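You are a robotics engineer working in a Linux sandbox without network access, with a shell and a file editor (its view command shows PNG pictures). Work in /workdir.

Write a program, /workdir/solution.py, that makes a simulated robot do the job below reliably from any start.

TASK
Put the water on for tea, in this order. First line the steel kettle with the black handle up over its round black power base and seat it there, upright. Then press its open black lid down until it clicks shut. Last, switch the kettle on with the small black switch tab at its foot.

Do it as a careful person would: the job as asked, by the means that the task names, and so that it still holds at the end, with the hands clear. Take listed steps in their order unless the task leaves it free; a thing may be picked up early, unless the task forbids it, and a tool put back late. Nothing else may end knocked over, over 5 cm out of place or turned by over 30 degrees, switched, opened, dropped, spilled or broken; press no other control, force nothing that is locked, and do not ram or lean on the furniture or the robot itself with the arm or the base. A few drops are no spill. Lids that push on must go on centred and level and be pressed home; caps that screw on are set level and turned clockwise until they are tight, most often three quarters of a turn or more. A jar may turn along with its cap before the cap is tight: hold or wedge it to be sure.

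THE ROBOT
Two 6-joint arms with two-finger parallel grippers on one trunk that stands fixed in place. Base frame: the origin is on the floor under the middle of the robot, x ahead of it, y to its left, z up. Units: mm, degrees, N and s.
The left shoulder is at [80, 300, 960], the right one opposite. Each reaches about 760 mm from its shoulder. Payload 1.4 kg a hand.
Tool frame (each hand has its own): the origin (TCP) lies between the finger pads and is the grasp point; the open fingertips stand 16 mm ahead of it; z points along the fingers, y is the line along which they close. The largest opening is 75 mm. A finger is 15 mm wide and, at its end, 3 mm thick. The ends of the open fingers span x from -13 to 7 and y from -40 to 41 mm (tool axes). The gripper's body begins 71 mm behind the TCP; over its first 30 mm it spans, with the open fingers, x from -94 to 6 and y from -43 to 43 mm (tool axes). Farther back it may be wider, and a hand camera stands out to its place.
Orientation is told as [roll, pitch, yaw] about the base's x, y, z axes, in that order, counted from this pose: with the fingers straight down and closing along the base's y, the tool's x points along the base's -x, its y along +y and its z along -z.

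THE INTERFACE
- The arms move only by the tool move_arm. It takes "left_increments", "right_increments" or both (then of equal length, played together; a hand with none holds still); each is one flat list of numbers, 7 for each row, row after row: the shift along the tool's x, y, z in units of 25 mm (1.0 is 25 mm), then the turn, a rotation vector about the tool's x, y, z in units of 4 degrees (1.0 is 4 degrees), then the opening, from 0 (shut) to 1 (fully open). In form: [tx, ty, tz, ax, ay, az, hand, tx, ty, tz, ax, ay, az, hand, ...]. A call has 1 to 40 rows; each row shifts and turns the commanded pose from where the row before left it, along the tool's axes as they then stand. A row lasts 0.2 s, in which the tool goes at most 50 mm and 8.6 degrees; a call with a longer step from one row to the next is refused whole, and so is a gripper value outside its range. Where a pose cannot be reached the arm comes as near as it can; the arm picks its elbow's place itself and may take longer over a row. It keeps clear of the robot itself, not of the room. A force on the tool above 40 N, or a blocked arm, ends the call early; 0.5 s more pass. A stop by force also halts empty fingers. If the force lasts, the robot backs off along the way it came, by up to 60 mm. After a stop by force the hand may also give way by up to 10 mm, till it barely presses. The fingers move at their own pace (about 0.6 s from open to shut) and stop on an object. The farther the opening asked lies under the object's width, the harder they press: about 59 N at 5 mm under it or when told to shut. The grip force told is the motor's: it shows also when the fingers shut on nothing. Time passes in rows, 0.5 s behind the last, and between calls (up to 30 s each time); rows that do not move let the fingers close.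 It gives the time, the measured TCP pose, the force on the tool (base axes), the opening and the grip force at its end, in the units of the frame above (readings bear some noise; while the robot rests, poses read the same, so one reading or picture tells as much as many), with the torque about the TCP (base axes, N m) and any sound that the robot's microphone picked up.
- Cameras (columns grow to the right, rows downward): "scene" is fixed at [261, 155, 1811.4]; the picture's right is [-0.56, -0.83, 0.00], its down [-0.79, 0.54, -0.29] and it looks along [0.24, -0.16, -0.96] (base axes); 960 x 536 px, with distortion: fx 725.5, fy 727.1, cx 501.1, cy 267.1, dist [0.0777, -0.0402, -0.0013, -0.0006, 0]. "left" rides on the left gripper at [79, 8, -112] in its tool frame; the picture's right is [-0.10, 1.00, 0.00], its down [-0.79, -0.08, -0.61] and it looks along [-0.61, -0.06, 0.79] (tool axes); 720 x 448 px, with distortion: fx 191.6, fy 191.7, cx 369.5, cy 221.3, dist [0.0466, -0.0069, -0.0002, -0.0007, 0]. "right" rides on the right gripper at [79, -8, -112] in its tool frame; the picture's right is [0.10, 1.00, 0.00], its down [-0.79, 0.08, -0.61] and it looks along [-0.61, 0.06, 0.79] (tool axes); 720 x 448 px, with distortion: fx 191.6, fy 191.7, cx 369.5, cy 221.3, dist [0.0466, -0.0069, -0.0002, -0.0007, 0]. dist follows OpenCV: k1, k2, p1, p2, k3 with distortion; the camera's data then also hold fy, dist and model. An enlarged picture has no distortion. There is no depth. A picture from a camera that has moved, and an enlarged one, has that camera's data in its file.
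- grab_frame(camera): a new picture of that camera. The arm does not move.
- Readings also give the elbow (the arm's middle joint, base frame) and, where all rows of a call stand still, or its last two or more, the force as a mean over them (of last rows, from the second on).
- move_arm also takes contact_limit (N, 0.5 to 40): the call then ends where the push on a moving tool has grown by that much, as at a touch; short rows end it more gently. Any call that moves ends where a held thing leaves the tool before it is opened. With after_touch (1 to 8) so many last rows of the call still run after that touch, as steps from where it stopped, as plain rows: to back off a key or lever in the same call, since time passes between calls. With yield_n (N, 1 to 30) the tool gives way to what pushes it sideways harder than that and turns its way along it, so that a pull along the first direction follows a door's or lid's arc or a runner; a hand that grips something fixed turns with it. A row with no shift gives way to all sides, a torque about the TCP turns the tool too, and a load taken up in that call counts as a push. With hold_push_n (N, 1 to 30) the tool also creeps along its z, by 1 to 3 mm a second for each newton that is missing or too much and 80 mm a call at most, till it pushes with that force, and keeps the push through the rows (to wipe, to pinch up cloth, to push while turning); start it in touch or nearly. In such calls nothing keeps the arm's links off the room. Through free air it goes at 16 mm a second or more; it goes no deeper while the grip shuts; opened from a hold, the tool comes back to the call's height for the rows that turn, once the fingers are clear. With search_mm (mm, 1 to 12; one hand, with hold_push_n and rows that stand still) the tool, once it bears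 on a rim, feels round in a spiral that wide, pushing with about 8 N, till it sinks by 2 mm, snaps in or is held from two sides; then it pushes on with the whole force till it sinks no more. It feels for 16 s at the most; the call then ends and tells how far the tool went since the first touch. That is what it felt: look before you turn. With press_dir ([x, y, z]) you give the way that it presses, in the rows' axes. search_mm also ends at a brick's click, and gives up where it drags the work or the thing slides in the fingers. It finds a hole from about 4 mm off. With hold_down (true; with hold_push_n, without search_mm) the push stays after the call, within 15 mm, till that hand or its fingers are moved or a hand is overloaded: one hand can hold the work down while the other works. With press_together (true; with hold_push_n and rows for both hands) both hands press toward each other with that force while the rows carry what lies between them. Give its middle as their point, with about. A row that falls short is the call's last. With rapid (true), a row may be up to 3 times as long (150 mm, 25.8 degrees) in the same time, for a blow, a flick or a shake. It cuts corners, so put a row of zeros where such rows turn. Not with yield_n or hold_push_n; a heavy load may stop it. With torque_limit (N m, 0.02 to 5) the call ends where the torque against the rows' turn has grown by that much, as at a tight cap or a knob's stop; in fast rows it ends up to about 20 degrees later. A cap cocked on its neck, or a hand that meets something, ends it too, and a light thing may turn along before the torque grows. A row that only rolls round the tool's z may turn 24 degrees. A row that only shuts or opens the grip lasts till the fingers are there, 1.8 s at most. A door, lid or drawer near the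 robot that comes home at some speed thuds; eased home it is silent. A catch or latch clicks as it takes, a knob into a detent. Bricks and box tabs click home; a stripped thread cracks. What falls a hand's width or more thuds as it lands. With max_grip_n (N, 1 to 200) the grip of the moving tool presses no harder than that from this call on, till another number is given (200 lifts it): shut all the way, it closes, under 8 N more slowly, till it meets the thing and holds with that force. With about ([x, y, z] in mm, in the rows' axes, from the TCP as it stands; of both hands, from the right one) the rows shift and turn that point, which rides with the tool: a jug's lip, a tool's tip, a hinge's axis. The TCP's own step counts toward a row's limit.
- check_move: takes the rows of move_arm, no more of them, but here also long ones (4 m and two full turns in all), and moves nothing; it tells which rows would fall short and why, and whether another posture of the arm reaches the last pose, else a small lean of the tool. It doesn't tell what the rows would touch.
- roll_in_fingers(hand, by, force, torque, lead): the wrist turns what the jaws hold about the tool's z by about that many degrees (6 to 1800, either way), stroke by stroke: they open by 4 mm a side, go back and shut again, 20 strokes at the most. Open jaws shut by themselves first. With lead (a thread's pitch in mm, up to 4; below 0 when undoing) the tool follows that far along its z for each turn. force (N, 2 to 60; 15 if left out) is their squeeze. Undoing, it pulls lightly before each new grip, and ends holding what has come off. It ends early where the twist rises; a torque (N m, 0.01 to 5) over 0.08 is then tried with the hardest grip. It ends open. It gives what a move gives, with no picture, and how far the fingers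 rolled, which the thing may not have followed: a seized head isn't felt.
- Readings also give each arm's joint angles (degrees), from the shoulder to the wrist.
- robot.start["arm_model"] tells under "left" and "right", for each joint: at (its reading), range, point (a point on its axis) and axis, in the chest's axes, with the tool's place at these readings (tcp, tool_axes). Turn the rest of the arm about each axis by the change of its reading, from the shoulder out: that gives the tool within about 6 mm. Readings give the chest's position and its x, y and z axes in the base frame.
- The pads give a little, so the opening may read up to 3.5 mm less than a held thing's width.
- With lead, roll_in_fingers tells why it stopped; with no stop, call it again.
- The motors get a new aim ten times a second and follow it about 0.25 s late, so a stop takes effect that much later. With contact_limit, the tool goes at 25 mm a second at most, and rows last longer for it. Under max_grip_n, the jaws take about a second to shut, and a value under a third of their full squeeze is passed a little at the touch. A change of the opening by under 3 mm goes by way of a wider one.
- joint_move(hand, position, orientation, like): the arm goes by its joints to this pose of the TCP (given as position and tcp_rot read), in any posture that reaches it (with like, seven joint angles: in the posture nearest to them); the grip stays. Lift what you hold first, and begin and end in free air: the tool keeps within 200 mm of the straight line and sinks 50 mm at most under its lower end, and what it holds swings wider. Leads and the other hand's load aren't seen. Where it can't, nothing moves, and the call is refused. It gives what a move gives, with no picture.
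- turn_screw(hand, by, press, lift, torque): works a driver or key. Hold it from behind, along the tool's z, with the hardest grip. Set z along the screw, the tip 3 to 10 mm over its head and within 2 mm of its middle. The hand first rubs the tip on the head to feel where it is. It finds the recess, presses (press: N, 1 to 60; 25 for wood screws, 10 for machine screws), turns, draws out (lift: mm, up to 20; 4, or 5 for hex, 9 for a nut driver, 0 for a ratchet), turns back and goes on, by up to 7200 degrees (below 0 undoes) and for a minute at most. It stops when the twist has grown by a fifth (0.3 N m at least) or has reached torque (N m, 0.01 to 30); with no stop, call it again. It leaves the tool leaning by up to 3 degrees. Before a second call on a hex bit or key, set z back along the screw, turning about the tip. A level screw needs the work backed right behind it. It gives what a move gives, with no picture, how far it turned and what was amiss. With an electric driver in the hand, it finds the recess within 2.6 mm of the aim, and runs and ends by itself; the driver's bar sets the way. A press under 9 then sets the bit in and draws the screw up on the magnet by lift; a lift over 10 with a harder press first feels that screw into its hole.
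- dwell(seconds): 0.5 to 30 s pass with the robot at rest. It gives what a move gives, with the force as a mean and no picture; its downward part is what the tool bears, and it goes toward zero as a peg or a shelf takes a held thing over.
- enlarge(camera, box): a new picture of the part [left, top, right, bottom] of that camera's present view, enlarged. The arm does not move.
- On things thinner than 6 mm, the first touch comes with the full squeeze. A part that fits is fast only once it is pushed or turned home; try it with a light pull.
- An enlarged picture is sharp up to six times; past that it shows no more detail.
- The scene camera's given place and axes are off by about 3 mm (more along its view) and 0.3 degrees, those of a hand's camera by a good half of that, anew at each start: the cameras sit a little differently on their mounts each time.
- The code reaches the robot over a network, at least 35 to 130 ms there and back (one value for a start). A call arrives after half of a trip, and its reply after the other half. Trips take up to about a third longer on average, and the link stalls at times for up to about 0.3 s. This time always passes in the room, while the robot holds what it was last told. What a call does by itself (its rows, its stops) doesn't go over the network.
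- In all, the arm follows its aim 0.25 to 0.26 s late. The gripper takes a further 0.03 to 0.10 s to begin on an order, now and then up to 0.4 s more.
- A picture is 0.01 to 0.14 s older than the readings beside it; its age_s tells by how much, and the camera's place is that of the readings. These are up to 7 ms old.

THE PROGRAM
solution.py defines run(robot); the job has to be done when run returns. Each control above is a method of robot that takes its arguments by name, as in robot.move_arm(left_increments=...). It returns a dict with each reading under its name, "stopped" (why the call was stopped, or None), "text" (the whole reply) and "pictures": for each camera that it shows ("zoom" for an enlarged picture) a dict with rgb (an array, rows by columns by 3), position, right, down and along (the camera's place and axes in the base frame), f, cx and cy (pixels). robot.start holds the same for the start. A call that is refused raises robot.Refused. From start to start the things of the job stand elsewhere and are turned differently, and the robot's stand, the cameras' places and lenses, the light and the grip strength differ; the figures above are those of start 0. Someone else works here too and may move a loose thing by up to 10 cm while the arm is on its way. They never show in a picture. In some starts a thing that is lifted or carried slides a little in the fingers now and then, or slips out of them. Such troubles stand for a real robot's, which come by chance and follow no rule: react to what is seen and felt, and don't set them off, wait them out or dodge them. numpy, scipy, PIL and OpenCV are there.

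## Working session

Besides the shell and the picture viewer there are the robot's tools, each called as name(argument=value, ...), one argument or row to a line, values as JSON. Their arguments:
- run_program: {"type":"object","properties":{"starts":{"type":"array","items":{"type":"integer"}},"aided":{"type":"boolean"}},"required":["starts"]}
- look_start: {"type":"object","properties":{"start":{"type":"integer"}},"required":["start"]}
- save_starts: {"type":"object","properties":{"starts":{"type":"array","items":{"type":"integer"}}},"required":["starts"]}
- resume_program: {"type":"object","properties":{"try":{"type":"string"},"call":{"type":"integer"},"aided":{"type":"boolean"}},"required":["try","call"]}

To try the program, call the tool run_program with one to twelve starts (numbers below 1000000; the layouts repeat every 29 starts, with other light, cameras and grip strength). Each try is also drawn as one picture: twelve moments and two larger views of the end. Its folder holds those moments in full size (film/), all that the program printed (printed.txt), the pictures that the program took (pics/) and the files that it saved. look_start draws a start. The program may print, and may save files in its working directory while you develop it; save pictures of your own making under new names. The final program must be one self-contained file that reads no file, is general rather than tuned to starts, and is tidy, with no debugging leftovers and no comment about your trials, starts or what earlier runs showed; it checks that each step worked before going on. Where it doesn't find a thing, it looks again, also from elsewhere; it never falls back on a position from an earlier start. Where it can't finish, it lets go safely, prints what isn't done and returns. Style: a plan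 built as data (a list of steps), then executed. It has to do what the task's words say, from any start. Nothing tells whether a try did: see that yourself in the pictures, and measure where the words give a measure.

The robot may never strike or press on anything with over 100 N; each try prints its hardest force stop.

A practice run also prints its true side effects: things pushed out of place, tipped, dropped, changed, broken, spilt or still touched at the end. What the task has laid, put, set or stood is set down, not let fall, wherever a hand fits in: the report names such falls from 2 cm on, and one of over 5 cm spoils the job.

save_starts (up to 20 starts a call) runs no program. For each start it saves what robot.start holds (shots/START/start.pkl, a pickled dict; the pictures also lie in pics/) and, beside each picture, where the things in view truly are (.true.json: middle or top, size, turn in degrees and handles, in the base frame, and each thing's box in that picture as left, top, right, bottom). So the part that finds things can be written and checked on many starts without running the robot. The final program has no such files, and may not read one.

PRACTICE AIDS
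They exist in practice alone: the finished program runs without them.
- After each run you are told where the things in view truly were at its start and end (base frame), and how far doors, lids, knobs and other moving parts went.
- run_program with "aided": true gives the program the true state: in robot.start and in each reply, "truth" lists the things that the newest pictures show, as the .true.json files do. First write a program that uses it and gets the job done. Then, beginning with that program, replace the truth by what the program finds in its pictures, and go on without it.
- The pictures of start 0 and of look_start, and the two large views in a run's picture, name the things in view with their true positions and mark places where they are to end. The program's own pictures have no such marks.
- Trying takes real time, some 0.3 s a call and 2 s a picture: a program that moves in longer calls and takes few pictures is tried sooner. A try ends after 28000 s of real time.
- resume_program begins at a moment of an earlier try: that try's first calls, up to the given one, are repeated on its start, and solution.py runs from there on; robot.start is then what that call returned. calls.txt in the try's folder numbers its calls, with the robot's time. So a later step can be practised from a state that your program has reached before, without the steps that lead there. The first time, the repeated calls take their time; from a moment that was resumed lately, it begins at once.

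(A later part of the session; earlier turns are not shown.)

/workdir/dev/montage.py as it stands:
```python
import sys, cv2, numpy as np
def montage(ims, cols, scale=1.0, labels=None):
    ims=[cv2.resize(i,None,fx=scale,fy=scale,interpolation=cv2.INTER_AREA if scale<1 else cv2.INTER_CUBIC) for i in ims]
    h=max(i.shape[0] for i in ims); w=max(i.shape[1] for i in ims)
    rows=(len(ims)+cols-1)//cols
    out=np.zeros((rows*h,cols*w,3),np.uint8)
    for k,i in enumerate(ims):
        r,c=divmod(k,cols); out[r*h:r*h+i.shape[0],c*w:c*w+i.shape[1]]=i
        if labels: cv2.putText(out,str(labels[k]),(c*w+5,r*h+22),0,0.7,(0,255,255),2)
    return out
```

run_program(
  starts=[78,79,80,81,83,85,86,111,141,183,184,185],
)

```text
start 78: the program ran to its end; ended at 103 s after 115 calls; force stops 0; side effects: none; picture: runs/077_start78/film.png
truly, at the start (base frame, mm): kettle middle [516.0, -42.0, 858.0], turned 157.0 degrees; kettle base top [660.0, 190.0, 777.0], turned -45.0 degrees; kettle lid middle [496.0, -34.0, 1016.0], turned to 81.8 degrees (shut 0.0, open 82.0); kettle switch middle [532.0, 56.0, 782.0], turned to 0.0 degrees (shut 0.0, open 14.0); kettle base middle [660.0, 190.0, 771.0], turned 45.0 degrees; gym card middle [676.0, -209.0, 761.0], turned -130.0 degrees; library card middle [729.0, -262.0, 761.0], turned -135.0 degrees; old drive middle [799.0, -318.0, 765.0], turned -50.0 degrees; card shredder power button middle [822.0, -182.0, 930.0], slid to -0.0 (shut 0.0, open 2.0)
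truly, at the end (base frame, mm): kettle middle [637.0, 170.0, 874.0], turned -145.0 degrees; kettle lid middle [661.0, 185.0, 975.0], turned to -0.0 degrees (shut 0.0, open 82.0); kettle switch middle [564.0, 235.0, 789.0], turned to 14.0 degrees (shut 0.0, open 14.0); kettle base middle [660.0, 190.0, 771.0], turned 45.0 degrees; gym card middle [676.0, -209.0, 761.0], turned -130.0 degrees; library card middle [729.0, -262.0, 761.0], turned -135.0 degrees
truly, parts that move: kettle lid turns from 0 (shut) to 82 (open) degrees: 81.8 at the start, -0 to 82 on the way, -0 at the end; kettle switch turns from 0 (shut) to 14 (open) degrees: 0 at the start, 0 to 14 on the way, 14 at the end; card shredder power button slides from 0 (shut) to 2 (open) mm: -0 at the start, -0 to -0 on the way, -0 at the end
The kettle is on its base, shut and switched on.

start 79: the program ran to its end; ended at 90 s after 109 calls; force stops 0; side effects: none; picture: runs/077_start79/film.png
truly, at the start (base frame, mm): kettle middle [517.0, 44.0, 858.0], turned -134.0 degrees; kettle base top [754.0, 129.0, 777.0], turned 43.0 degrees; kettle lid middle [502.0, 28.0, 1016.0], turned to 81.8 degrees (shut 0.0, open 82.0); kettle switch middle [431.0, 95.0, 782.0], turned to 0.0 degrees (shut 0.0, open 14.0); gym card middle [652.0, -115.0, 761.0], turned -130.0 degrees; library card middle [705.0, -168.0, 761.0], turned -135.0 degrees; kettle base middle [754.0, 129.0, 771.0], turned 133.0 degrees
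truly, at the end (base frame, mm): kettle middle [728.0, 110.0, 874.0], turned -149.0 degrees; kettle lid middle [752.0, 124.0, 975.0], turned to -0.0 degrees (shut 0.0, open 82.0); kettle switch middle [658.0, 180.0, 789.0], turned to 14.0 degrees (shut 0.0, open 14.0); kettle base middle [754.0, 129.0, 771.0], turned 133.0 degrees; card shredder middle [870.0, -49.0, 860.0], turned -45.0 degrees
truly, parts that move: kettle lid turns from 0 (shut) to 82 (open) degrees: 81.8 at the start, -0 to 81.9 on the way, -0 at the end; kettle switch turns from 0 (shut) to 14 (open) degrees: 0 at the start, 0 to 14 on the way, 14 at the end; card shredder power button slides from 0 (shut) to 2 (open) mm: -0 at the start, -0 to -0 on the way, -0 at the end; drive dock erase button slides from 0 (shut) to 2 (open) mm: -0 at the start, -0 to -0 on the way, -0 at the end
The kettle is on its base, shut and switched on.

start 80: the program ran to its end; ended at 110 s after 128 calls; force stops 0; side effects: none; picture: runs/077_start80/film.png
truly, at the start (base frame, mm): kettle middle [576.0, -65.0, 858.0], turned -132.0 degrees; kettle base top [735.0, 151.0, 777.0], turned 135.0 degrees; kettle lid middle [562.0, -81.0, 1016.0], turned to 81.8 degrees (shut 0.0, open 82.0); kettle switch middle [489.0, -18.0, 782.0], turned to 0.0 degrees (shut 0.0, open 14.0); gym card middle [669.0, -202.0, 761.0], turned -130.0 degrees; library card middle [722.0, -255.0, 761.0], turned -135.0 degrees; kettle base middle [735.0, 151.0, 771.0], turned -136.0 degrees; old drive middle [799.0, -318.0, 765.0], turned -50.0 degrees; card shredder power button middle [822.0, -182.0, 930.0], slid to -0.0 (shut 0.0, open 2.0)
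truly, at the end (base frame, mm): kettle middle [709.0, 135.0, 874.0], turned -147.0 degrees; kettle lid middle [733.0, 150.0, 975.0], turned to -0.0 degrees (shut 0.0, open 82.0); kettle switch middle [638.0, 203.0, 789.0], turned to 14.0 degrees (shut 0.0, open 14.0); kettle base middle [735.0, 151.0, 771.0], turned -135.0 degrees; gym card middle [669.0, -202.0, 761.0], turned -130.0 degrees; card shredder middle [834.0, -85.0, 860.0], turned -45.0 degrees; library card middle [722.0, -255.0, 761.0], turned -135.0 degrees
truly, parts that move: kettle lid turns from 0 (shut) to 82 (open) degrees: 81.8 at the start, -0 to 81.9 on the way, -0 at the end; kettle switch turns from 0 (shut) to 14 (open) degrees: 0 at the start, 0 to 14 on the way, 14 at the end; card shredder power button slides from 0 (shut) to 2 (open) mm: -0 at the start, -0 to -0 on the way, -0 at the end; drive dock erase button slides from 0 (shut) to 2 (open) mm: -0 at the start, -0 to -0 on the way, -0 at the end
The kettle is on its base, shut and switched on.

start 81: the program ran to its end; ended at 94 s after 114 calls; force stops 0; side effects: none; picture: runs/077_start81/film.png
truly, at the start (base frame, mm): kettle middle [506.0, -25.0, 858.0], turned -153.0 degrees; kettle base top [705.0, 146.0, 777.0], turned -143.0 degrees; kettle lid middle [487.0, -36.0, 1016.0], turned to 81.8 degrees (shut 0.0, open 82.0); kettle switch middle [442.0, 50.0, 782.0], turned to 0.0 degrees (shut 0.0, open 14.0); gym card middle [607.0, -141.0, 761.0], turned -130.0 degrees; library card middle [660.0, -194.0, 761.0], turned -135.0 degrees; kettle base middle [705.0, 146.0, 771.0], turned -53.0 degrees; old drive middle [799.0, -318.0, 765.0], turned -50.0 degrees; card shredder power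 button middle [822.0, -182.0, 930.0], slid to -0.0 (shut 0.0, open 2.0)
truly, at the end (base frame, mm): kettle middle [678.0, 129.0, 874.0], turned -148.0 degrees; kettle lid middle [702.0, 144.0, 975.0], turned to -0.0 degrees (shut 0.0, open 82.0); kettle switch middle [607.0, 198.0, 789.0], turned to 14.0 degrees (shut 0.0, open 14.0); kettle base middle [705.0, 146.0, 771.0], turned -53.0 degrees; library card middle [660.0, -194.0, 761.0], turned -135.0 degrees; gym card middle [607.0, -141.0, 761.0], turned -130.0 degrees; card shredder middle [834.0, -85.0, 860.0], turned -45.0 degrees
truly, parts that move: kettle lid turns from 0 (shut) to 82 (open) degrees: 81.8 at the start, -0 to 81.8 on the way, -0 at the end; kettle switch turns from 0 (shut) to 14 (open) degrees: 0 at the start, 0 to 14 on the way, 14 at the end; card shredder power button slides from 0 (shut) to 2 (open) mm: -0 at the start, -0 to -0 on the way, -0 at the end
The kettle is on its base, shut and switched on.

start 83: the program ran to its end; ended at 93 s after 110 calls; force stops 0; side effects: none; picture: runs/077_start83/film.png
truly, at the start (base frame, mm): kettle middle [490.0, -82.0, 858.0], turned -135.0 degrees; kettle base top [631.0, 143.0, 777.0], turned -109.0 degrees; kettle lid middle [475.0, -98.0, 1016.0], turned to 81.8 degrees (shut 0.0, open 82.0); kettle switch middle [405.0, -31.0, 782.0], turned to 0.0 degrees (shut 0.0, open 14.0); gym card middle [608.0, -212.0, 761.0], turned -130.0 degrees; library card middle [661.0, -265.0, 761.0], turned -135.0 degrees; kettle base middle [631.0, 143.0, 771.0], turned -20.0 degrees; old drive middle [728.0, -318.0, 765.0], turned -50.0 degrees; card shredder power button middle [752.0, -182.0, 930.0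], slid to -0.0 (shut 0.0, open 2.0); card shredder middle [764.0, -85.0, 860.0], turned -45.0 degrees; backup drive middle [799.0, -389.0, 765.0], turned -45.0 degrees; drive dock erase button middle [822.0, -260.0, 785.0], slid to -0.0 (shut 0.0, open 2.0)
truly, at the end (base frame, mm): kettle middle [602.0, 126.0, 874.0], turned -149.0 degrees; kettle lid middle [627.0, 140.0, 975.0], turned to -0.0 degrees (shut 0.0, open 82.0); kettle switch middle [533.0, 196.0, 789.0], turned to 14.0 degrees (shut 0.0, open 14.0); kettle base middle [631.0, 143.0, 771.0], turned -19.0 degrees; gym card middle [608.0, -212.0, 761.0], turned -130.0 degrees; library card middle [661.0, -265.0, 761.0], turned -135.0 degrees; old drive middle [728.0, -318.0, 765.0], turned -50.0 degrees; card shredder middle [764.0, -85.0, 860.0], turned -45.0 degrees
truly, parts that move: kettle lid turns from 0 (shut) to 82 (open) degrees: 81.8 at the start, -0 to 81.9 on the way, -0 at the end; kettle switch turns from 0 (shut) to 14 (open) degrees: 0 at the start, 0 to 14 on the way, 14 at the end; card shredder power button slides from 0 (shut) to 2 (open) mm: -0 at the start, -0 to -0 on the way, -0 at the end; drive dock erase button slides from 0 (shut) to 2 (open) mm: -0 at the start, -0 to -0 on the way, -0 at the end
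The kettle is on its base, shut and switched on.

start 85: the program ran to its end; ended at 101 s after 115 calls; force stops 0; side effects: none; picture: runs/077_start85/film.png
truly, at the start (base frame, mm): kettle middle [525.0, -98.0, 858.0], turned -142.0 degrees; kettle base top [657.0, 151.0, 777.0], turned -160.0 degrees; kettle lid middle [508.0, -112.0, 1016.0], turned to 81.8 degrees (shut 0.0, open 82.0); kettle switch middle [446.0, -37.0, 782.0], turned to 0.0 degrees (shut 0.0, open 14.0); gym card middle [643.0, -170.0, 761.0], turned -130.0 degrees; kettle base middle [657.0, 151.0, 771.0], turned -70.0 degrees; library card middle [696.0, -223.0, 761.0], turned -135.0 degrees; old drive middle [764.0, -354.0, 765.0], turned -50.0 degrees; card shredder power button middle [787.0, -217.0, 930.0], slid to -0.0 (shut 0.0, open 2.0); card shredder middle [799.0, -120.0, 860.0], turned -45.0 degrees
truly, at the end (base frame, mm): kettle middle [631.0, 132.0, 874.0], turned -148.0 degrees; kettle lid middle [655.0, 147.0, 975.0], turned to -0.0 degrees (shut 0.0, open 82.0); kettle switch middle [560.0, 201.0, 789.0], turned to 14.0 degrees (shut 0.0, open 14.0); kettle base middle [657.0, 151.0, 771.0], turned -70.0 degrees; gym card middle [643.0, -170.0, 761.0], turned -130.0 degrees; library card middle [696.0, -223.0, 761.0], turned -135.0 degrees; old drive middle [764.0, -354.0, 765.0], turned -50.0 degrees
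truly, parts that move: kettle lid turns from 0 (shut) to 82 (open) degrees: 81.8 at the start, -0 to 82 on the way, -0 at the end; kettle switch turns from 0 (shut) to 14 (open) degrees: 0 at the start, 0 to 14 on the way, 14 at the end; card shredder power button slides from 0 (shut) to 2 (open) mm: -0 at the start, -0 to -0 on the way, -0 at the end; drive dock erase button slides from 0 (shut) to 2 (open) mm: -0 at the start, -0 to -0 on the way, -0 at the end
The kettle is on its base, shut and switched on.

start 86: the program ran to its end; ended at 87 s after 110 calls; force stops 0; side effects: none; picture: runs/077_start86/film.png
truly, at the start (base frame, mm): kettle middle [471.0, 5.0, 858.0], turned 167.0 degrees; kettle base top [665.0, 195.0, 777.0], turned -151.0 degrees; kettle lid middle [449.0, 9.0, 1016.0], turned to 81.8 degrees (shut 0.0, open 82.0); kettle switch middle [469.0, 105.0, 782.0], turned to 0.0 degrees (shut 0.0, open 14.0); gym card middle [587.0, -120.0, 761.0], turned -130.0 degrees; library card middle [640.0, -173.0, 761.0], turned -135.0 degrees; kettle base middle [665.0, 195.0, 771.0], turned -61.0 degrees; old drive middle [764.0, -283.0, 765.0], turned -50.0 degrees; card shredder power button middle [787.0, -146.0, 930.0], slid to -0.0 (shut 0.0, open 2.0)
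truly, at the end (base frame, mm): kettle middle [640.0, 175.0, 874.0], turned -144.0 degrees; kettle base top [665.0, 195.0, 777.0], turned -151.0 degrees; kettle lid middle [663.0, 192.0, 975.0], turned to -0.0 degrees (shut 0.0, open 82.0); kettle switch middle [565.0, 239.0, 789.0], turned to 14.0 degrees (shut 0.0, open 14.0); kettle base middle [665.0, 195.0, 771.0], turned -61.0 degrees; library card middle [640.0, -173.0, 761.0], turned -135.0 degrees; gym card middle [587.0, -120.0, 761.0], turned -130.0 degrees
truly, parts that move: kettle lid turns from 0 (shut) to 82 (open) degrees: 81.8 at the start, -0 to 81.9 on the way, -0 at the end; kettle switch turns from 0 (shut) to 14 (open) degrees: 0 at the start, 0 to 14 on the way, 14 at the end; card shredder power button slides from 0 (shut) to 2 (open) mm: -0 at the start, -0 to -0 on the way, -0 at the end
The kettle is on its base, shut and switched on.

start 111: the program ran to its end; ended at 100 s after 115 calls; force stops 0; side effects: none; picture: runs/077_start111/film.png
truly, at the start (base frame, mm): kettle middle [595.0, 11.0, 858.0], turned -164.0 degrees; kettle base top [769.0, 191.0, 777.0], turned 42.0 degrees; kettle lid middle [574.0, 5.0, 1016.0], turned to 81.8 degrees (shut 0.0, open 82.0); kettle switch middle [545.0, 97.0, 782.0], turned to 0.0 degrees (shut 0.0, open 14.0); gym card middle [683.0, -146.0, 761.0], turned -130.0 degrees; library card middle [736.0, -199.0, 761.0], turned -135.0 degrees; kettle base middle [769.0, 191.0, 771.0], turned 132.0 degrees
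truly, at the end (base frame, mm): kettle middle [744.0, 173.0, 874.0], turned -143.0 degrees; kettle base top [769.0, 191.0, 777.0], turned 42.0 degrees; kettle lid middle [766.0, 190.0, 975.0], turned to -0.0 degrees (shut 0.0, open 82.0); kettle switch middle [667.0, 235.0, 789.0], turned to 14.0 degrees (shut 0.0, open 14.0); kettle base middle [769.0, 191.0, 771.0], turned 132.0 degrees
truly, parts that move: kettle lid turns from 0 (shut) to 82 (open) degrees: 81.8 at the start, -0 to 81.9 on the way, -0 at the end; kettle switch turns from 0 (shut) to 14 (open) degrees: 0 at the start, 0 to 14 on the way, 14 at the end; card shredder power button slides from 0 (shut) to 2 (open) mm: -0 at the start, -0 to -0 on the way, -0 at the end
The kettle is on its base, shut and switched on.

start 141: the program ran to its end; ended at 90 s after 104 calls; force stops 0; side effects: none; picture: runs/077_start141/film.png
truly, at the start (base frame, mm): kettle middle [490.0, -82.0, 858.0], turned -135.0 degrees; kettle base top [631.0, 143.0, 777.0], turned -109.0 degrees; kettle lid middle [475.0, -98.0, 1016.0], turned to 81.8 degrees (shut 0.0, open 82.0); kettle switch middle [405.0, -31.0, 782.0], turned to 0.0 degrees (shut 0.0, open 14.0); gym card middle [608.0, -212.0, 761.0], turned -130.0 degrees; library card middle [661.0, -265.0, 761.0], turned -135.0 degrees; kettle base middle [631.0, 143.0, 771.0], turned -20.0 degrees; old drive middle [728.0, -318.0, 765.0], turned -50.0 degrees; card shredder middle [764.0, -85.0, 860.0], turned -45.0 degrees; backup drive middle [799.0, -389.0, 765.0], turned -45.0 degrees
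truly, at the end (base frame, mm): kettle middle [603.0, 124.0, 874.0], turned -150.0 degrees; kettle lid middle [628.0, 138.0, 975.0], turned to -0.0 degrees (shut 0.0, open 82.0); kettle switch middle [535.0, 195.0, 789.0], turned to 14.0 degrees (shut 0.0, open 14.0); kettle base middle [631.0, 143.0, 771.0], turned -20.0 degrees; gym card middle [608.0, -212.0, 761.0], turned -130.0 degrees; library card middle [661.0, -265.0, 761.0], turned -135.0 degrees; old drive middle [728.0, -318.0, 765.0], turned -50.0 degrees; card shredder middle [764.0, -85.0, 860.0], turned -45.0 degrees
truly, parts that move: kettle lid turns from 0 (shut) to 82 (open) degrees: 81.8 at the start, -0 to 82 on the way, -0 at the end; kettle switch turns from 0 (shut) to 14 (open) degrees: 0 at the start, 0 to 14 on the way, 14 at the end; card shredder power button slides from 0 (shut) to 2 (open) mm: -0 at the start, -0 to -0 on the way, -0 at the end; drive dock erase button slides from 0 (shut) to 2 (open) mm: -0 at the start, -0 to -0 on the way, -0 at the end
The kettle is on its base, shut and switched on.

start 183: the program ran to its end; ended at 90 s after 115 calls; force stops 0; side effects: none; picture: runs/077_start183/film.png
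truly, at the start (base frame, mm): kettle middle [538.0, 5.0, 858.0], turned -131.0 degrees; kettle base top [680.0, 243.0, 777.0], turned 129.0 degrees; kettle lid middle [524.0, -12.0, 1016.0], turned to 81.8 degrees (shut 0.0, open 82.0); kettle switch middle [449.0, 50.0, 782.0], turned to 0.0 degrees (shut 0.0, open 14.0); kettle base middle [680.0, 243.0, 771.0], turned -141.0 degrees; gym card middle [675.0, -138.0, 761.0], turned -130.0 degrees; library card middle [728.0, -191.0, 761.0], turned -135.0 degrees; old drive middle [799.0, -247.0, 765.0], turned -50.0 degrees
truly, at the end (base frame, mm): kettle middle [656.0, 223.0, 874.0], turned -139.0 degrees; kettle lid middle [677.0, 241.0, 975.0], turned to -0.0 degrees (shut 0.0, open 82.0); kettle switch middle [575.0, 280.0, 789.0], turned to 14.0 degrees (shut 0.0, open 14.0); kettle base middle [680.0, 243.0, 771.0], turned -141.0 degrees
truly, parts that move: kettle lid turns from 0 (shut) to 82 (open) degrees: 81.8 at the start, -0 to 81.9 on the way, -0 at the end; kettle switch turns from 0 (shut) to 14 (open) degrees: 0 at the start, 0 to 14 on the way, 14 at the end; card shredder power button slides from 0 (shut) to 2 (open) mm: -0 at the start, -0 to -0 on the way, -0 at the end
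The kettle is on its base, shut and switched on.

start 184: the program ran to its end; ended at 91 s after 113 calls; force stops 0; side effects: none; picture: runs/077_start184/film.png
truly, at the start (base frame, mm): kettle middle [541.0, -17.0, 858.0], turned 178.0 degrees; kettle base top [747.0, 161.0, 777.0], turned 68.0 degrees; kettle lid middle [519.0, -16.0, 1016.0], turned to 81.8 degrees (shut 0.0, open 82.0); kettle switch middle [520.0, 81.0, 782.0], turned to 0.0 degrees (shut 0.0, open 14.0); gym card middle [682.0, -132.0, 761.0], turned -130.0 degrees; library card middle [735.0, -185.0, 761.0], turned -135.0 degrees; kettle base middle [747.0, 161.0, 771.0], turned 158.0 degrees; old drive middle [799.0, -318.0, 765.0], turned -50.0 degrees; card shredder power button middle [822.0, -182.0, 930.0], slid to -0.0 (shut 0.0, open 2.0)
truly, at the end (base frame, mm): kettle middle [722.0, 142.0, 874.0], turned -145.0 degrees; kettle lid middle [745.0, 157.0, 975.0], turned to -0.0 degrees (shut 0.0, open 82.0); kettle switch middle [648.0, 207.0, 789.0], turned to 14.0 degrees (shut 0.0, open 14.0); kettle base middle [747.0, 161.0, 771.0], turned 158.0 degrees; card shredder middle [834.0, -85.0, 860.0], turned -45.0 degrees
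truly, parts that move: kettle lid turns from 0 (shut) to 82 (open) degrees: 81.8 at the start, -0 to 81.9 on the way, -0 at the end; kettle switch turns from 0 (shut) to 14 (open) degrees: 0 at the start, 0 to 14 on the way, 14 at the end; card shredder power button slides from 0 (shut) to 2 (open) mm: -0 at the start, -0 to -0 on the way, -0 at the end
The kettle is on its base, shut and switched on.

start 185: the program ran to its end; ended at 96 s after 109 calls; force stops 0; side effects: none; picture: runs/077_start185/film.png
truly, at the start (base frame, mm): kettle middle [493.0, -84.0, 858.0], turned -135.0 degrees; kettle base top [629.0, 137.0, 777.0], turned -86.0 degrees; kettle lid middle [478.0, -100.0, 1016.0], turned to 81.8 degrees (shut 0.0, open 82.0); kettle switch middle [407.0, -33.0, 782.0], turned to 0.0 degrees (shut 0.0, open 14.0); gym card middle [610.0, -214.0, 761.0], turned -130.0 degrees; library card middle [663.0, -267.0, 761.0], turned -135.0 degrees; kettle base middle [629.0, 137.0, 771.0], turned 4.0 degrees; old drive middle [728.0, -318.0, 765.0], turned -50.0 degrees; card shredder power button middle [752.0, -182.0, 930.0], slid to -0.0 (shut 0.0, open 2.0); card shredder middle [764.0, -85.0, 860.0], turned -45.0 degrees; backup drive middle [799.0, -389.0, 765.0], turned -45.0 degrees; drive dock erase button middle [822.0, -260.0, 785.0], slid to -0.0 (shut 0.0, open 2.0)
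truly, at the end (base frame, mm): kettle middle [603.0, 121.0, 874.0], turned -149.0 degrees; kettle lid middle [627.0, 135.0, 975.0], turned to -0.0 degrees (shut 0.0, open 82.0); kettle switch middle [534.0, 191.0, 789.0], turned to 14.0 degrees (shut 0.0, open 14.0); kettle base middle [629.0, 137.0, 771.0], turned 4.0 degrees; gym card middle [610.0, -214.0, 761.0], turned -130.0 degrees; library card middle [663.0, -267.0, 761.0], turned -135.0 degrees; old drive middle [728.0, -318.0, 765.0], turned -50.0 degrees; card shredder middle [764.0, -85.0, 860.0], turned -45.0 degrees
truly, parts that move: kettle lid turns from 0 (shut) to 82 (open) degrees: 81.8 at the start, -0 to 81.9 on the way, -0 at the end; kettle switch turns from 0 (shut) to 14 (open) degrees: 0 at the start, 0 to 14 on the way, 14 at the end; card shredder power button slides from 0 (shut) to 2 (open) mm: -0 at the start, -0 to -0 on the way, -0 at the end; drive dock erase button slides from 0 (shut) to 2 (open) mm: -0 at the start, -0 to -0 on the way, -0 at the end
The kettle is on its base, shut and switched on.
```

```bash
cd /workdir && cmp solution.py dev/final_v3.py; wc -l solution.py; ls; ls runs | tail -5; cat dev/t48.py
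```

```text
1281 solution.py
dev
pics
runs
shots
solution.py
start0
view
077_start80
077_start81
077_start83
077_start85
077_start86
import glob,cv2,sys,numpy as np
sys.path.insert(0,'/workdir/dev')
from montage import montage
ims=[];lab=[]
for d in sorted(glob.glob('/workdir/runs/'+sys.argv[1]+'_start*')):
    z=sorted(glob.glob(d+'/pics/*zoom*.png'))[-1]
    im=cv2.imread(z); s=310/max(im.shape[:2]); im=cv2.resize(im,None,fx=s,fy=s,interpolation=cv2.INTER_AREA)
    im=(255*(im/255)**.75).astype(np.uint8)
    c=np.zeros((310,310,3),np.uint8); c[:im.shape[0],:im.shape[1]]=im[:310,:310]; ims.append(c); lab.append(d.split('start')[1])
cv2.imwrite('/workdir/view/seated.png',montage(ims,6,1.,lab))
```

```bash
cd /workdir && sed -n 1,520p solution.py
```

```text
"""Put the water on: seat the kettle on its base, press its lid shut, switch it on.

Lengths are in mm, angles in degrees, forces in N; poses are 4 x 4 matrices. Kettle and base
are found by fitting their outlines to the pictures. The left arm does all the work, guided
by its own camera wherever it is close to something.
"""
from collections import namedtuple
from contextlib import suppress
from functools import partial

import cv2
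import numpy as np
from scipy.interpolate import splev, splprep
from scipy.spatial.distance import cdist
from scipy.spatial.transform import Rotation

X, Y, Z = np.eye(3)
FINGERS_DOWN = np.diag([-1., 1, -1])
FAST, SLOW, GENTLE = 150., 60., 25.


class Trouble(Exception):
    """Something did not go as the step needs it."""


class Stopped(Trouble):
    """The arm has met something that does not give way."""


# ---------------------------------------------------------------------------- geometry

def unit(v):
    return v / np.maximum(np.linalg.norm(v, axis=-1, keepdims=True), 1e-9)


def dot(a, b):
    return np.sum(a * b, -1)


def ring(angles):
    a = np.radians(angles)
    return np.stack([np.cos(a), np.sin(a), 0 * a], -1)


def heading(v):
    return np.degrees(np.arctan2(v[1], v[0]))


def turn(vector):
    T = np.eye(4)
    T[:3, :3] = cv2.Rodrigues(np.radians(vector))[0]
    return T


def shift(vector):
    T = np.eye(4)
    T[:3, 3] = vector
    return T


def turn_about(point, vector):
    return shift(point) @ turn(vector) @ shift(-point)


def inverse(T):
    return np.linalg.inv(T)


def apply(T, points):
    return np.asarray(points, float) @ T[:3, :3].T + T[:3, 3]


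def difference(A, B):
    """The shift and the turn that lead from pose A to pose B, in their common frame."""
    spin = Rotation.from_matrix(B[:3, :3] @ A[:3, :3].T).as_rotvec(degrees=True)
    return np.r_[B[:3, 3] - A[:3, 3], spin]


def moved(T, change):
    return shift(change[:3]) @ turn_about(T[:3, 3], change[3:]) @ T


def apart(A, B):
    """Distance and angle between two poses."""
    return np.linalg.norm(difference(A, B).reshape(2, 3), axis=1)


def path(A, B, step, angle):
    """Poses that lead from A to B in equal steps of at most that length and angle."""
    count = max(1, int(np.ceil(max(apart(A, B) / [step, angle]))))
    return [moved(A, difference(A, B) * (i + 1) / count) for i in range(count)]


def upright(position, yaw=0.):
    return shift(position) @ turn(yaw * Z)


def tilt(T):
    return np.degrees(np.arccos(min(T[2, 2], 1.)))


def pointing(towards, dip, roll):
    """A tool that points towards a heading, so far under the level, rolled about itself."""
    return turn(towards * Z) @ turn((dip + 90.) * Y) @ turn(roll * Z)


# ---------------------------------------------------------------------------- shapes
# The kettle's frame lies under the middle of its foot, with x towards the handle.

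COUNTER_HEIGHT = 760.
BASE_RADIUS, BASE_HEIGHT, SEAT_HEIGHT = 90.3, 23., 16.5
KETTLE_WEIGHT, KETTLE_MIDDLE = 11., np.array([5., 0, 80])
BODY_HEIGHTS, BODY_RADII = (22, 80, 135, 190), (78.3, 73.4, 67.4, 61.7)
BAND_HEIGHT, MOUTH_HEIGHT, MOUTH_RADIUS, SPOUT_LENGTH = 16.3, 195.7, 55.6, 20.
GAUGE_SIDES = (-112., -92.)
HANDLE_KNOTS = ((60, 178.6), (85, 180.7), (107.2, 177.8), (119.5, 160), (123.6, 120),
                (126, 80), (120.3, 54.6), (100, 42.7), (76, 36.2))
HANDLE_RADIUS, GRIP_POINT = 11.1, np.array([97., 0, 180])
HINGE, LID_OPEN, LID_MIDDLE, LID_RADIUS, LID_LENGTH = np.array([61.6, 0, 199]), 82., 62.4, 58.2, 105.
KNOB, KNOB_PROFILE = np.array([77., 0, 24]), ((5, -8), (5, -6), (11.5, 0), (11.5, 2))
TAB = turn(-60. * Z) @ shift([112., 0, 26])
TAB_SIZE = np.array([28., 25, 5])
STEM_ROOT, STEM_WIDTH = np.array([-33., 0, -2]), 9.
FINGERTIP = 16 * Z


def body_radius(height):
    return np.interp(height, BODY_HEIGHTS, BODY_RADII)


def handle_line(count):
    """Points and tangents along the middle of the handle."""
    curve = splprep(np.transpose(HANDLE_KNOTS), s=0)[0]
    along = np.linspace(0, 1, count)
    (x, z), (dx, dz) = splev(along, curve), splev(along, curve, der=1)
    return np.stack([x, 0 * x, z], -1), unit(np.stack([dx, 0 * x, dz], -1))


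HANDLE, HANDLE_TANGENTS = handle_line(40)


def lid_frame(angle):
    """At the hinge; x runs along the lid and z out of its top."""
    return shift(HINGE) @ turn(angle * Y) @ turn(180. * Z)


def lowest_edge(kettle):
    """The point of the foot's rim, in the kettle's frame, that is lowest at this pose."""
    return BODY_RADII[0] * unit(-kettle[2, :3] * [1, 1, 0])


def leans(kettle):
    return tilt(kettle) > 7


def righted(kettle):
    """The kettle tipped upright about its lowest edge."""
    return turn_about(apply(kettle, lowest_edge(kettle)), tilt(kettle) * unit(np.cross(kettle[:3, 2], Z))) @ kettle


def box(low, high):
    return np.stack(np.meshgrid(*zip(low, high)), -1).reshape(-1, 3).astype(float)


def rod(start, end, radius):
    return np.vstack([box(p - radius, p + radius) for p in (start, end)])


def kettle_parts(lid):
    """Convex parts of the kettle."""
    around = ring(np.arange(0, 360, 15))
    return [np.vstack([around * BODY_RADII[0], around * BODY_RADII[-1] + MOUTH_HEIGHT * Z]),
            apply(lid_frame(lid), around * LID_RADIUS + LID_MIDDLE * X),
            apply(TAB, box([-35, -13, -6], [14, 13, 0])),
            *(rod(a, b, HANDLE_RADIUS) for a, b in zip(HANDLE[::3], HANDLE[3::3]))]


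def hand_parts(gap):
    """Convex parts of a hand in its tool frame."""
    finger = np.array([(4, 0, 17), (-9, 0, 17), (4, 3, 17), (-9, 3, 17), (8, 0, -52),
                       (8, 25, -44), (-60, 0, -45), (-60, 25, -44)]) + gap / 2 * Y
    slide = box([-94, -10, -66], [8, gap / 2 + 24, -46])
    return [finger, finger * [1, -1, 1], slide, slide * [1, -1, 1],
            box([-94, -44, -90], [8, 44, -58]), box([-80, -34, -130], [-10, 34, -80])]


CAMERA_STALK = rod(np.array([-10., 0, -120]), np.array([84., 0, -112]), 14)


STEEL, BLACK, GLOSSY, FLANK = range(4)


def edges(points, along, outward, surface, keep=True):
    """Rows of an outline: a point, the edge's direction, its outer side, the surface inside."""
    rows = np.column_stack([*np.broadcast_arrays(points, along, outward), np.full(len(points), surface)])
    return rows[np.broadcast_to(keep, len(rows))]


def body_edges(eye):
    heights = np.linspace(26, 176, 16)
    radii, slope = body_radius(heights), -.1
    cosine = (radii + slope * (eye[2] - heights)) / np.hypot(*eye[:2])
    rows = []
    for side in (1, -1):
        out = ring(heading(eye) + side * np.degrees(np.arccos(np.clip(cosine, -1, 1))))
        plain = (abs(cosine) < .85) & ((heights < 150) | (out[:, 0] > -.8))
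        rows.append(edges(out * radii[:, None] + np.outer(heights, Z), Z + slope * out, out, FLANK, plain))

    angles = np.arange(2.5, 360, 5)
    out = ring(angles)
    band = out * BODY_RADII[0] + BAND_HEIGHT * Z
    sight = unit(eye - band)
    facing = dot(sight, out - slope * Z)
    rows.append(edges(band, ring(angles + 90), out * sight[:, 2:] - np.outer(facing, Z), STEEL, facing > .04))

    spout = SPOUT_LENGTH * np.exp(-((angles - 180) / 17.3) ** 2)
    mouth = out * (MOUTH_RADIUS + spout)[:, None] + MOUTH_HEIGHT * Z
    along = unit(np.roll(mouth, -1, 0) - np.roll(mouth, 1, 0))
    rows.append(edges(mouth, along, np.cross(along, Z), BLACK, unit(eye - MOUTH_HEIGHT * Z)[2] > .6))

    heights = np.linspace(40, 130, 8)
    for angle, side in zip(GAUGE_SIDES, (-90, 90)):
        out = ring(angle)
        gauge = np.outer(body_radius(heights), out) + np.outer(heights, Z)
        facing = dot(unit(eye - gauge), out - slope * Z)
        rows.append(edges(gauge, Z + slope * out, ring(angle + side), BLACK, facing > .25))
    return np.vstack(rows)


def handle_and_tab_edges(eye):
    sight = unit(eye - HANDLE)
    across = unit(np.cross(HANDLE_TANGENTS, sight))
    rows = []
    for out in (across, -across):
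        points = HANDLE + HANDLE_RADIUS * out
        free = np.hypot(points[:, 0], points[:, 1]) > body_radius(points[:, 2]) + 4
        rows.append(edges(points, HANDLE_TANGENTS, out, BLACK, free & (abs(dot(HANDLE_TANGENTS, sight)) < .96)))
    for out, along in ((X, Y), (Y, X), (-Y, X)):
        points = (out + np.outer(np.linspace(-.65, .65, 4), along)) * TAB_SIZE / 2
        if dot(apply(inverse(TAB), eye) - points[0], out) > 0:
            points -= TAB_SIZE * Z
        rows.append(edges(apply(TAB, points), TAB[:3, :3] @ along, TAB[:3, :3] @ out, BLACK))
    for out in (Y, -Y):
        points = STEM_ROOT + out * STEM_WIDTH / 2 + np.outer([2, 4, 6, 8], X)
        rows.append(edges(apply(TAB, points), TAB[:3, 0], TAB[:3, :3] @ out, BLACK, unit(eye) @ TAB[:3, 0] > .7))
    return np.vstack(rows)


def knob_edges(eye):
    """The sides of the knob's stem and head, where these stand out over the lid."""
    sight = unit(eye - KNOB)
    out = np.outer([1, 1, 1, 1, -1, -1, -1, -1], unit(np.cross(sight, Z)))
    radii, heights = np.tile(KNOB_PROFILE, (2, 1)).T
    shown = (sight[2] > -(KNOB[2] + heights) / LID_RADIUS) & (sight[2] < .3)
    return edges(KNOB + out * radii[:, None] + np.outer(heights, Z), Z, out, BLACK, shown)


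def lid_edges(eye, angle):
    lid = lid_frame(angle)
    eye = apply(inverse(lid), eye)
    angles = np.arange(0, 360, 10)
    out = ring(angles)
    points = out * LID_RADIUS + LID_MIDDLE * X
    sight = unit(eye - points)
    points[:, 2] = np.where((dot(sight, out) > 0) == (eye[2] > 0), -1.6, 2.)
    plain = (abs(sight[:, 2]) > .4) | (angle == 0) & (sight[:, 2] > .1) & (dot(sight, out) > -.3)
    rim = edges(points, ring(angles + 90), out, BLACK, plain & (points[:, 0] > 6) & (points[:, 0] < LID_LENGTH - 3))
    points = np.outer(np.linspace(-24, 24, 6), Y) + [LID_LENGTH, 0, 2]
    front = edges(points, Y, X, BLACK, unit(eye - points)[:, 2] > .4)
    rows = np.vstack([rim, front, knob_edges(eye)])
    return np.hstack([apply(lid, rows[:, :3]), rows[:, 3:6] @ lid[:3, :3].T, rows[:, 6:9] @ lid[:3, :3].T, rows[:, 9:]])


def behind_body(points, eye, lid):
    """Which of the points the kettle's body hides from the eye, or its lid if an angle is given."""
    ray = points[:, None] + unit(eye - points)[:, None] * np.arange(8, 260, 9)[:, None]
    hit = (np.hypot(ray[..., 0], ray[..., 1]) < body_radius(ray[..., 2]) - 1.5) & (abs(ray[..., 2] - 96.5) < 96.5)
    if lid is not None:
        ray = apply(inverse(lid_frame(lid)), ray)
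        hit |= (np.hypot(ray[..., 0] - LID_MIDDLE, ray[..., 1]) < LID_RADIUS + 4) & (abs(ray[..., 2] - 3.5) < 12.5)
    return hit.any(1)


def behind_balls(points, eye, centres, radius, nearest):
    offsets = centres - points[:, None]
    depth = dot(offsets, unit(eye - points)[:, None])
    return ((depth > nearest) & (dot(offsets, offsets) - depth ** 2 < radius ** 2)).any(1)


def kettle_outline(eye, lid):
    """The edges that show from an eye given in the kettle's frame."""
    body, fittings, cover = body_edges(eye), handle_and_tab_edges(eye), lid_edges(eye, lid)
    balls = np.vstack([HANDLE, apply(TAB, np.outer([-28, -14, 0], X) - 4 * Z)])
    return np.vstack([
        body[~behind_body(body[:, :3], eye, lid) & ~behind_balls(body[:, :3], eye, balls, 16, -5)],
        fittings[~behind_body(fittings[:, :3], eye, lid) & ~behind_balls(fittings[:, :3], eye, HANDLE, 10, 6)],
        cover[~behind_body(cover[:, :3], eye, None) & ~behind_balls(cover[:, :3], eye, balls, 16, -5)]])


def base_outline(eye):
    """The base's lower edge on the near side and its upper edge on the far side."""
    angles = np.arange(0, 360, 4)
    out = ring(angles)
    far = dot(eye - BASE_RADIUS * out, out) < 0
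    return edges(BASE_RADIUS * out + np.outer(np.where(far, BASE_HEIGHT, 2.), Z), ring(angles + 90), out, GLOSSY)


# ---------------------------------------------------------------------------- pictures

class Fit(namedtuple('Fit', 'pose count share')):
    """A pose, how many points of the outline lie on edges there, and what share of those in view."""

    def merit(self):
        return self.count * self.share ** 2

    def shows(self, count, share):
        return self.count > count and self.share > share


class View:
    """A picture with its camera, and a mask of what hides things in it."""

    def __init__(self, picture):
        u, _, v = np.linalg.svd(np.transpose([picture['right'], picture['down'], picture['along']]))
        self.axes, self.eye = u @ v, np.array(picture['position'], float)
        self.focal = np.array([picture['f'], picture.get('fy', picture['f'])])
        self.centre = np.array([picture['cx'], picture['cy']])
        self.distortion = picture.get('dist', np.zeros(5))
        self.rgb = np.asarray(picture['rgb'], np.float32)
        low, high = self.rgb.min(2), self.rgb.max(2)
        self.layers = cv2.GaussianBlur(np.dstack([low, high, 1.4 * high - low]), (0, 0), .8)
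        self.darkness = .6 * np.median(high)
        self.free = np.zeros(low.shape, np.uint8)
        self.free[3:-3, 3:-3] = 1

    def pixels(self, points):
        p = (points - self.eye) @ self.axes
        depth = np.maximum(p[..., 2], 1.)
        x, y = p[..., 0] / depth, p[..., 1] / depth
        k1, k2, p1, p2, k3 = self.distortion
        r = np.minimum(x * x + y * y, 6.)
        gain = 1 + r * (k1 + r * (k2 + r * k3))
        bent = [x * gain + 2 * p1 * x * y + p2 * (r + 2 * x * x), y * gain + p1 * (r + 2 * y * y) + 2 * p2 * x * y]
        return np.stack(bent, -1) * self.focal + self.centre

    def scale(self, point):
        """Pixels to a mm at that point."""
        return self.focal[0] / max((point - self.eye) @ self.axes[:, 2], 50.)

    def hide(self, parts, margin):
        """Masks convex parts, widened by a margin in mm."""
        for points in parts:
            hull = cv2.convexHull(np.clip(self.pixels(points), -3000, 3000).astype(np.int32))
            cv2.fillConvexPoly(self.free, hull, 0)
            cv2.polylines(self.free, [hull], True, 0, 1 + int(2 * margin * self.scale(points.mean(0))))

    @staticmethod
    def sample(layer, pixels):
        if not pixels.size:
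            return np.zeros(pixels.shape[:2] + layer.shape[2:])
        return cv2.remap(layer, pixels.astype(np.float32), None, cv2.INTER_LINEAR)

    def shade(self, pixels, surface):
        """Steel is told by its paleness, black by its darkness, glossy black also by its lack of colour."""
        return np.choose(surface.astype(int), np.moveaxis(self.sample(self.layers, pixels), -1, 0), mode='wrap')

    @staticmethod
    def rise(inner, outer, surface):
        """The step in shade that a surface's edge should have; a steel flank in shadow may be the darker side."""
        step = outer - inner
        return np.choose(surface.astype(int), [-step, step, step, np.maximum(-step, .6 * step)])

    def scores(self, outline, pose, offsets, width):
        """How well the outline's contrasts show, with the thing shifted by each of the offsets."""
        rows = outline(apply(inverse(pose), self.eye))
        points, surface = apply(pose, rows[:, :3]), rows[:, 9]
        across = unit(np.cross(rows[:, 3:6] @ pose[:3, :3].T, self.eye - points))
        across *= width * np.sign(dot(across, rows[:, 6:9] @ pose[:3, :3].T))[:, None]
        inner, outer = (self.pixels(p + offsets[:, None]) for p in (points - across, points + across))
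        shown = self.sample(self.free, inner) * self.sample(self.free, outer)
        inner, outer = self.shade(inner, surface), self.shade(outer, surface)
        contrast = self.rise(inner, outer, surface) / (inner + outer + 30)
        return np.sum(np.clip(contrast, -.2, .35) * shown, 1) / max(len(rows), 1)

    def best_edges(self, pixels, normals, surface, reach):
        """For each point, the offset along its normal to the likeliest edge, and that edge's contrast."""
        steps = np.arange(-reach - 2, reach + 2.1, .5)
        profile = self.shade(pixels[:, None] + normals[:, None] * steps[:, None], surface[:, None])
        rise = self.rise(profile[:, :-6], profile[:, 6:], surface[:, None])
        contrast, steps = rise / ((profile[:, 6:] + profile[:, :-6]) / 2 + 25), steps[3:-3]
        peak = (rise[:, 1:-1] >= rise[:, 2:]) & (rise[:, 1:-1] > rise[:, :-2])
        merit = peak * np.clip(contrast[:, 1:-1], 0, .6) * np.exp(-.5 * (steps[1:-1] / (.8 * reach)) ** 2)
        row, best = np.arange(len(pixels)), merit.argmax(1) + 1
        before, at, after = (rise[row, best + i] for i in (-1, 0, 1))
        offsets = steps[best] + .25 * np.clip((before - after) / np.minimum(before - 2 * at + after, -1e-6), -1, 1)
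        shown = self.sample(self.free, (pixels + normals * offsets[:, None])[None])[0]
        return offsets, contrast[row, best] * (merit.max(1) > 0) * shown

    def fit(self, outline, pose, prior, spread, reaches=(10, 8, 6, 4, 3, 3)):
        """Draws the outline onto the picture's edges; spread tells how far to trust the prior pose."""
        trust = np.asarray(spread, float) ** -2
        for reach in reaches:
            rows = outline(apply(inverse(pose), self.eye))
            rows = rows[self.sample(self.free, self.pixels(apply(pose, rows[:, :3]))[None])[0] > 0]
            if len(rows) < 8:
                return Fit(pose, 0, 0.)
            points = apply(pose, rows[:, :3])
            pixels = self.pixels(points)
            along, outward = (self.pixels(points + rows[:, i:i + 3] @ pose[:3, :3].T) - pixels for i in (3, 6))
            normals = unit(along[:, ::-1] * [1, -1])
            normals *= np.where(dot(normals, outward) < 0, -1, 1)[:, None]
            offsets, contrast = self.best_edges(pixels, normals, rows[:, 9], reach)

            motions = [X, Y, Z] + [np.cross(np.radians(axis), points - pose[:3, 3]) for axis in (X, Y, Z)]
            slopes = np.stack([dot(self.pixels(points + .1 * m) - pixels, normals) / .1 for m in motions], 1)
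            worth = np.clip((contrast - .08) / .3, 0, 1) / max(reach / 3, 1) ** 2
            change = np.zeros(6)
            for width in np.maximum(reach / np.array([1, 2, 4, 4]), .8):
                weights = worth / (1 + ((offsets - slopes @ change) / width) ** 2) ** 2
                change = np.linalg.solve(slopes.T @ (slopes * weights[:, None]) + np.diag(trust),
                                         slopes.T @ (weights * offsets) + trust * difference(pose, prior))
            pose = moved(pose, change)
        matched = (contrast > .12) & (abs(offsets - slopes @ change) < 1.5)
        lightest = self.sample(self.layers[..., 1], pixels[:, None] + normals[:, None] * np.c_[-2:3]).max(1)
        black_on_black = (rows[:, 9] == BLACK) & (lightest < self.darkness) & ~matched
        return Fit(pose, int(matched.sum()), matched.sum() / max(np.sum(~black_on_black), 1))

    def search(self, outline, poses, offsets, width, spread, tries):
        """Fits the outline from the first pose, and from the most promising of all poses and offsets."""
        starts = []
        for pose in poses:
            scores = self.scores(outline, pose, offsets, width)
            starts.append((scores.max(), shift(offsets[scores.argmax()]) @ pose))
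        starts.sort(key=lambda start: -start[0])
        fits = [self.fit(outline, pose, pose, spread) for _, pose in [(0, poses[0])] + starts[:tries]]
        return max(fits, key=Fit.merit)


def lattice(extent, step):
    """Offsets that fill a box of these half sizes."""
    axes = [step * np.arange(-(e // step), e // step + 1) for e in extent]
    return np.stack(np.meshgrid(*axes), -1).reshape(-1, 3).astype(float)


# ---------------------------------------------------------------------------- the arms

class Linkage:
    """The kinematics of one arm."""

    def __init__(self, start, hand):
        model, chest = start['arm_model'][hand], shift(start['chest position'])
        chest[:3, :3] = np.transpose(start['chest axes'])
        self.used = np.ptp(model['range'], axis=1) > 0
        self.rest, limits, points, axes = (np.array(model[k])[self.used] for k in ('at', 'range', 'point', 'axis'))
        self.low, self.high = limits.T
        self.points, self.axes = apply(chest, points), unit(axes @ chest[:3, :3].T)
        self.tool = chest @ shift(model['tcp'])
        self.tool[:3, :3] = Rotation.from_matrix(chest[:3, :3] @ np.transpose(model['tool_axes'])).as_matrix()

    def chain(self, joints):
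        """The tool's pose, and a point and the direction of each joint's axis."""
        T, points, axes = np.eye(4), [], []
        for point, axis, angle in zip(self.points, self.axes, joints - self.rest):
            points.append(apply(T, point))
            axes.append(T[:3, :3] @ axis)
            T = T @ turn_about(point, axis * angle)
        return T @ self.tool, np.array(points), np.array(axes)

    def solve(self, pose, joints):
        """The joint angles that come nearest to a pose from the given ones, and what they miss it by."""
        lever = 200.
        for _ in range(60):
            tool, points, axes = self.chain(joints)
            miss = difference(tool, pose) * np.repeat([1, np.radians(lever)], 3)
            if np.linalg.norm(miss) < .05:
                break
            slopes = np.vstack([np.cross(axes, tool[:3, 3] - points).T, lever * axes.T])
            step = np.degrees(np.linalg.solve(slopes.T @ slopes + 100 * np.eye(6), slopes.T @ miss))
            joints = np.clip(joints + step * min(1, 20 / abs(step).max()), self.low, self.high)
        return joints, np.linalg.norm(miss)

    def links(self, joints):
        """Convex parts around the arm from its shoulder to its wrist."""
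        points = self.chain(joints)[1]
        return [rod(points[i], points[i + 1], radius) for i, radius in ((1, 50), (2, 42), (3, 36), (4, 36))]


class Arm:
    """Drives an arm so that the sag and the friction of its soft joints are made up for."""

    STIFFNESS = np.radians([80e3, 80e3, 80e3, 10e3, 10e3, 10e3])
    FRICTION = np.array([.15, .62, .42, .3, .2, .25])
    LOAD_FRICTION = np.array([.08, .08, .08, .01, .01, .01])
    UNLOADED = (np.zeros(3), np.zeros(3))

    def __init__(self, robot, hand):
        self.robot, self.hand, self.linkage = robot, hand, Linkage(robot.start, hand)
        self.clicks, self.opening, self.load, self.bias = 0, 1., self.UNLOADED, np.zeros(6)
        self.read(robot.start)
        self.command = self.pose

    def read(self, reply):
        self.gap = reply[self.hand + '_finger_gap']
        self.pose = shift(reply[self.hand + '_position'])
        self.pose[:3, :3] = Rotation.from_euler('xyz', reply[self.hand + '_tcp_rot'], True).as_matrix() @ FINGERS_DOWN
        angles = np.array(reply[self.hand + '_joint angles'])[self.linkage.used]
        self.joints = self.linkage.solve(self.pose, angles)[0]
        self.clicks += any(line.startswith('heard') and 'click' in line for line in reply['text'].splitlines())

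    def parts(self, joints=None, tool=None):
        """Convex parts of arm and hand, as they stand or at other joint angles."""
        joints = self.joints if joints is None else joints
        tool = self.linkage.chain(joints)[0] if tool is None else tool
        return self.linkage.links(joints) + [apply(tool, part) for part in hand_parts(self.gap) + [CAMERA_STALK]]

    def sag(self, joints, load):
        """How far the command must lead each joint to bear a load: a force, and its point in the tool."""
        tool, points, axes = self.linkage.chain(joints)
        return -np.cross(axes, apply(tool, load[1]) - points) @ load[0] / self.STIFFNESS
```

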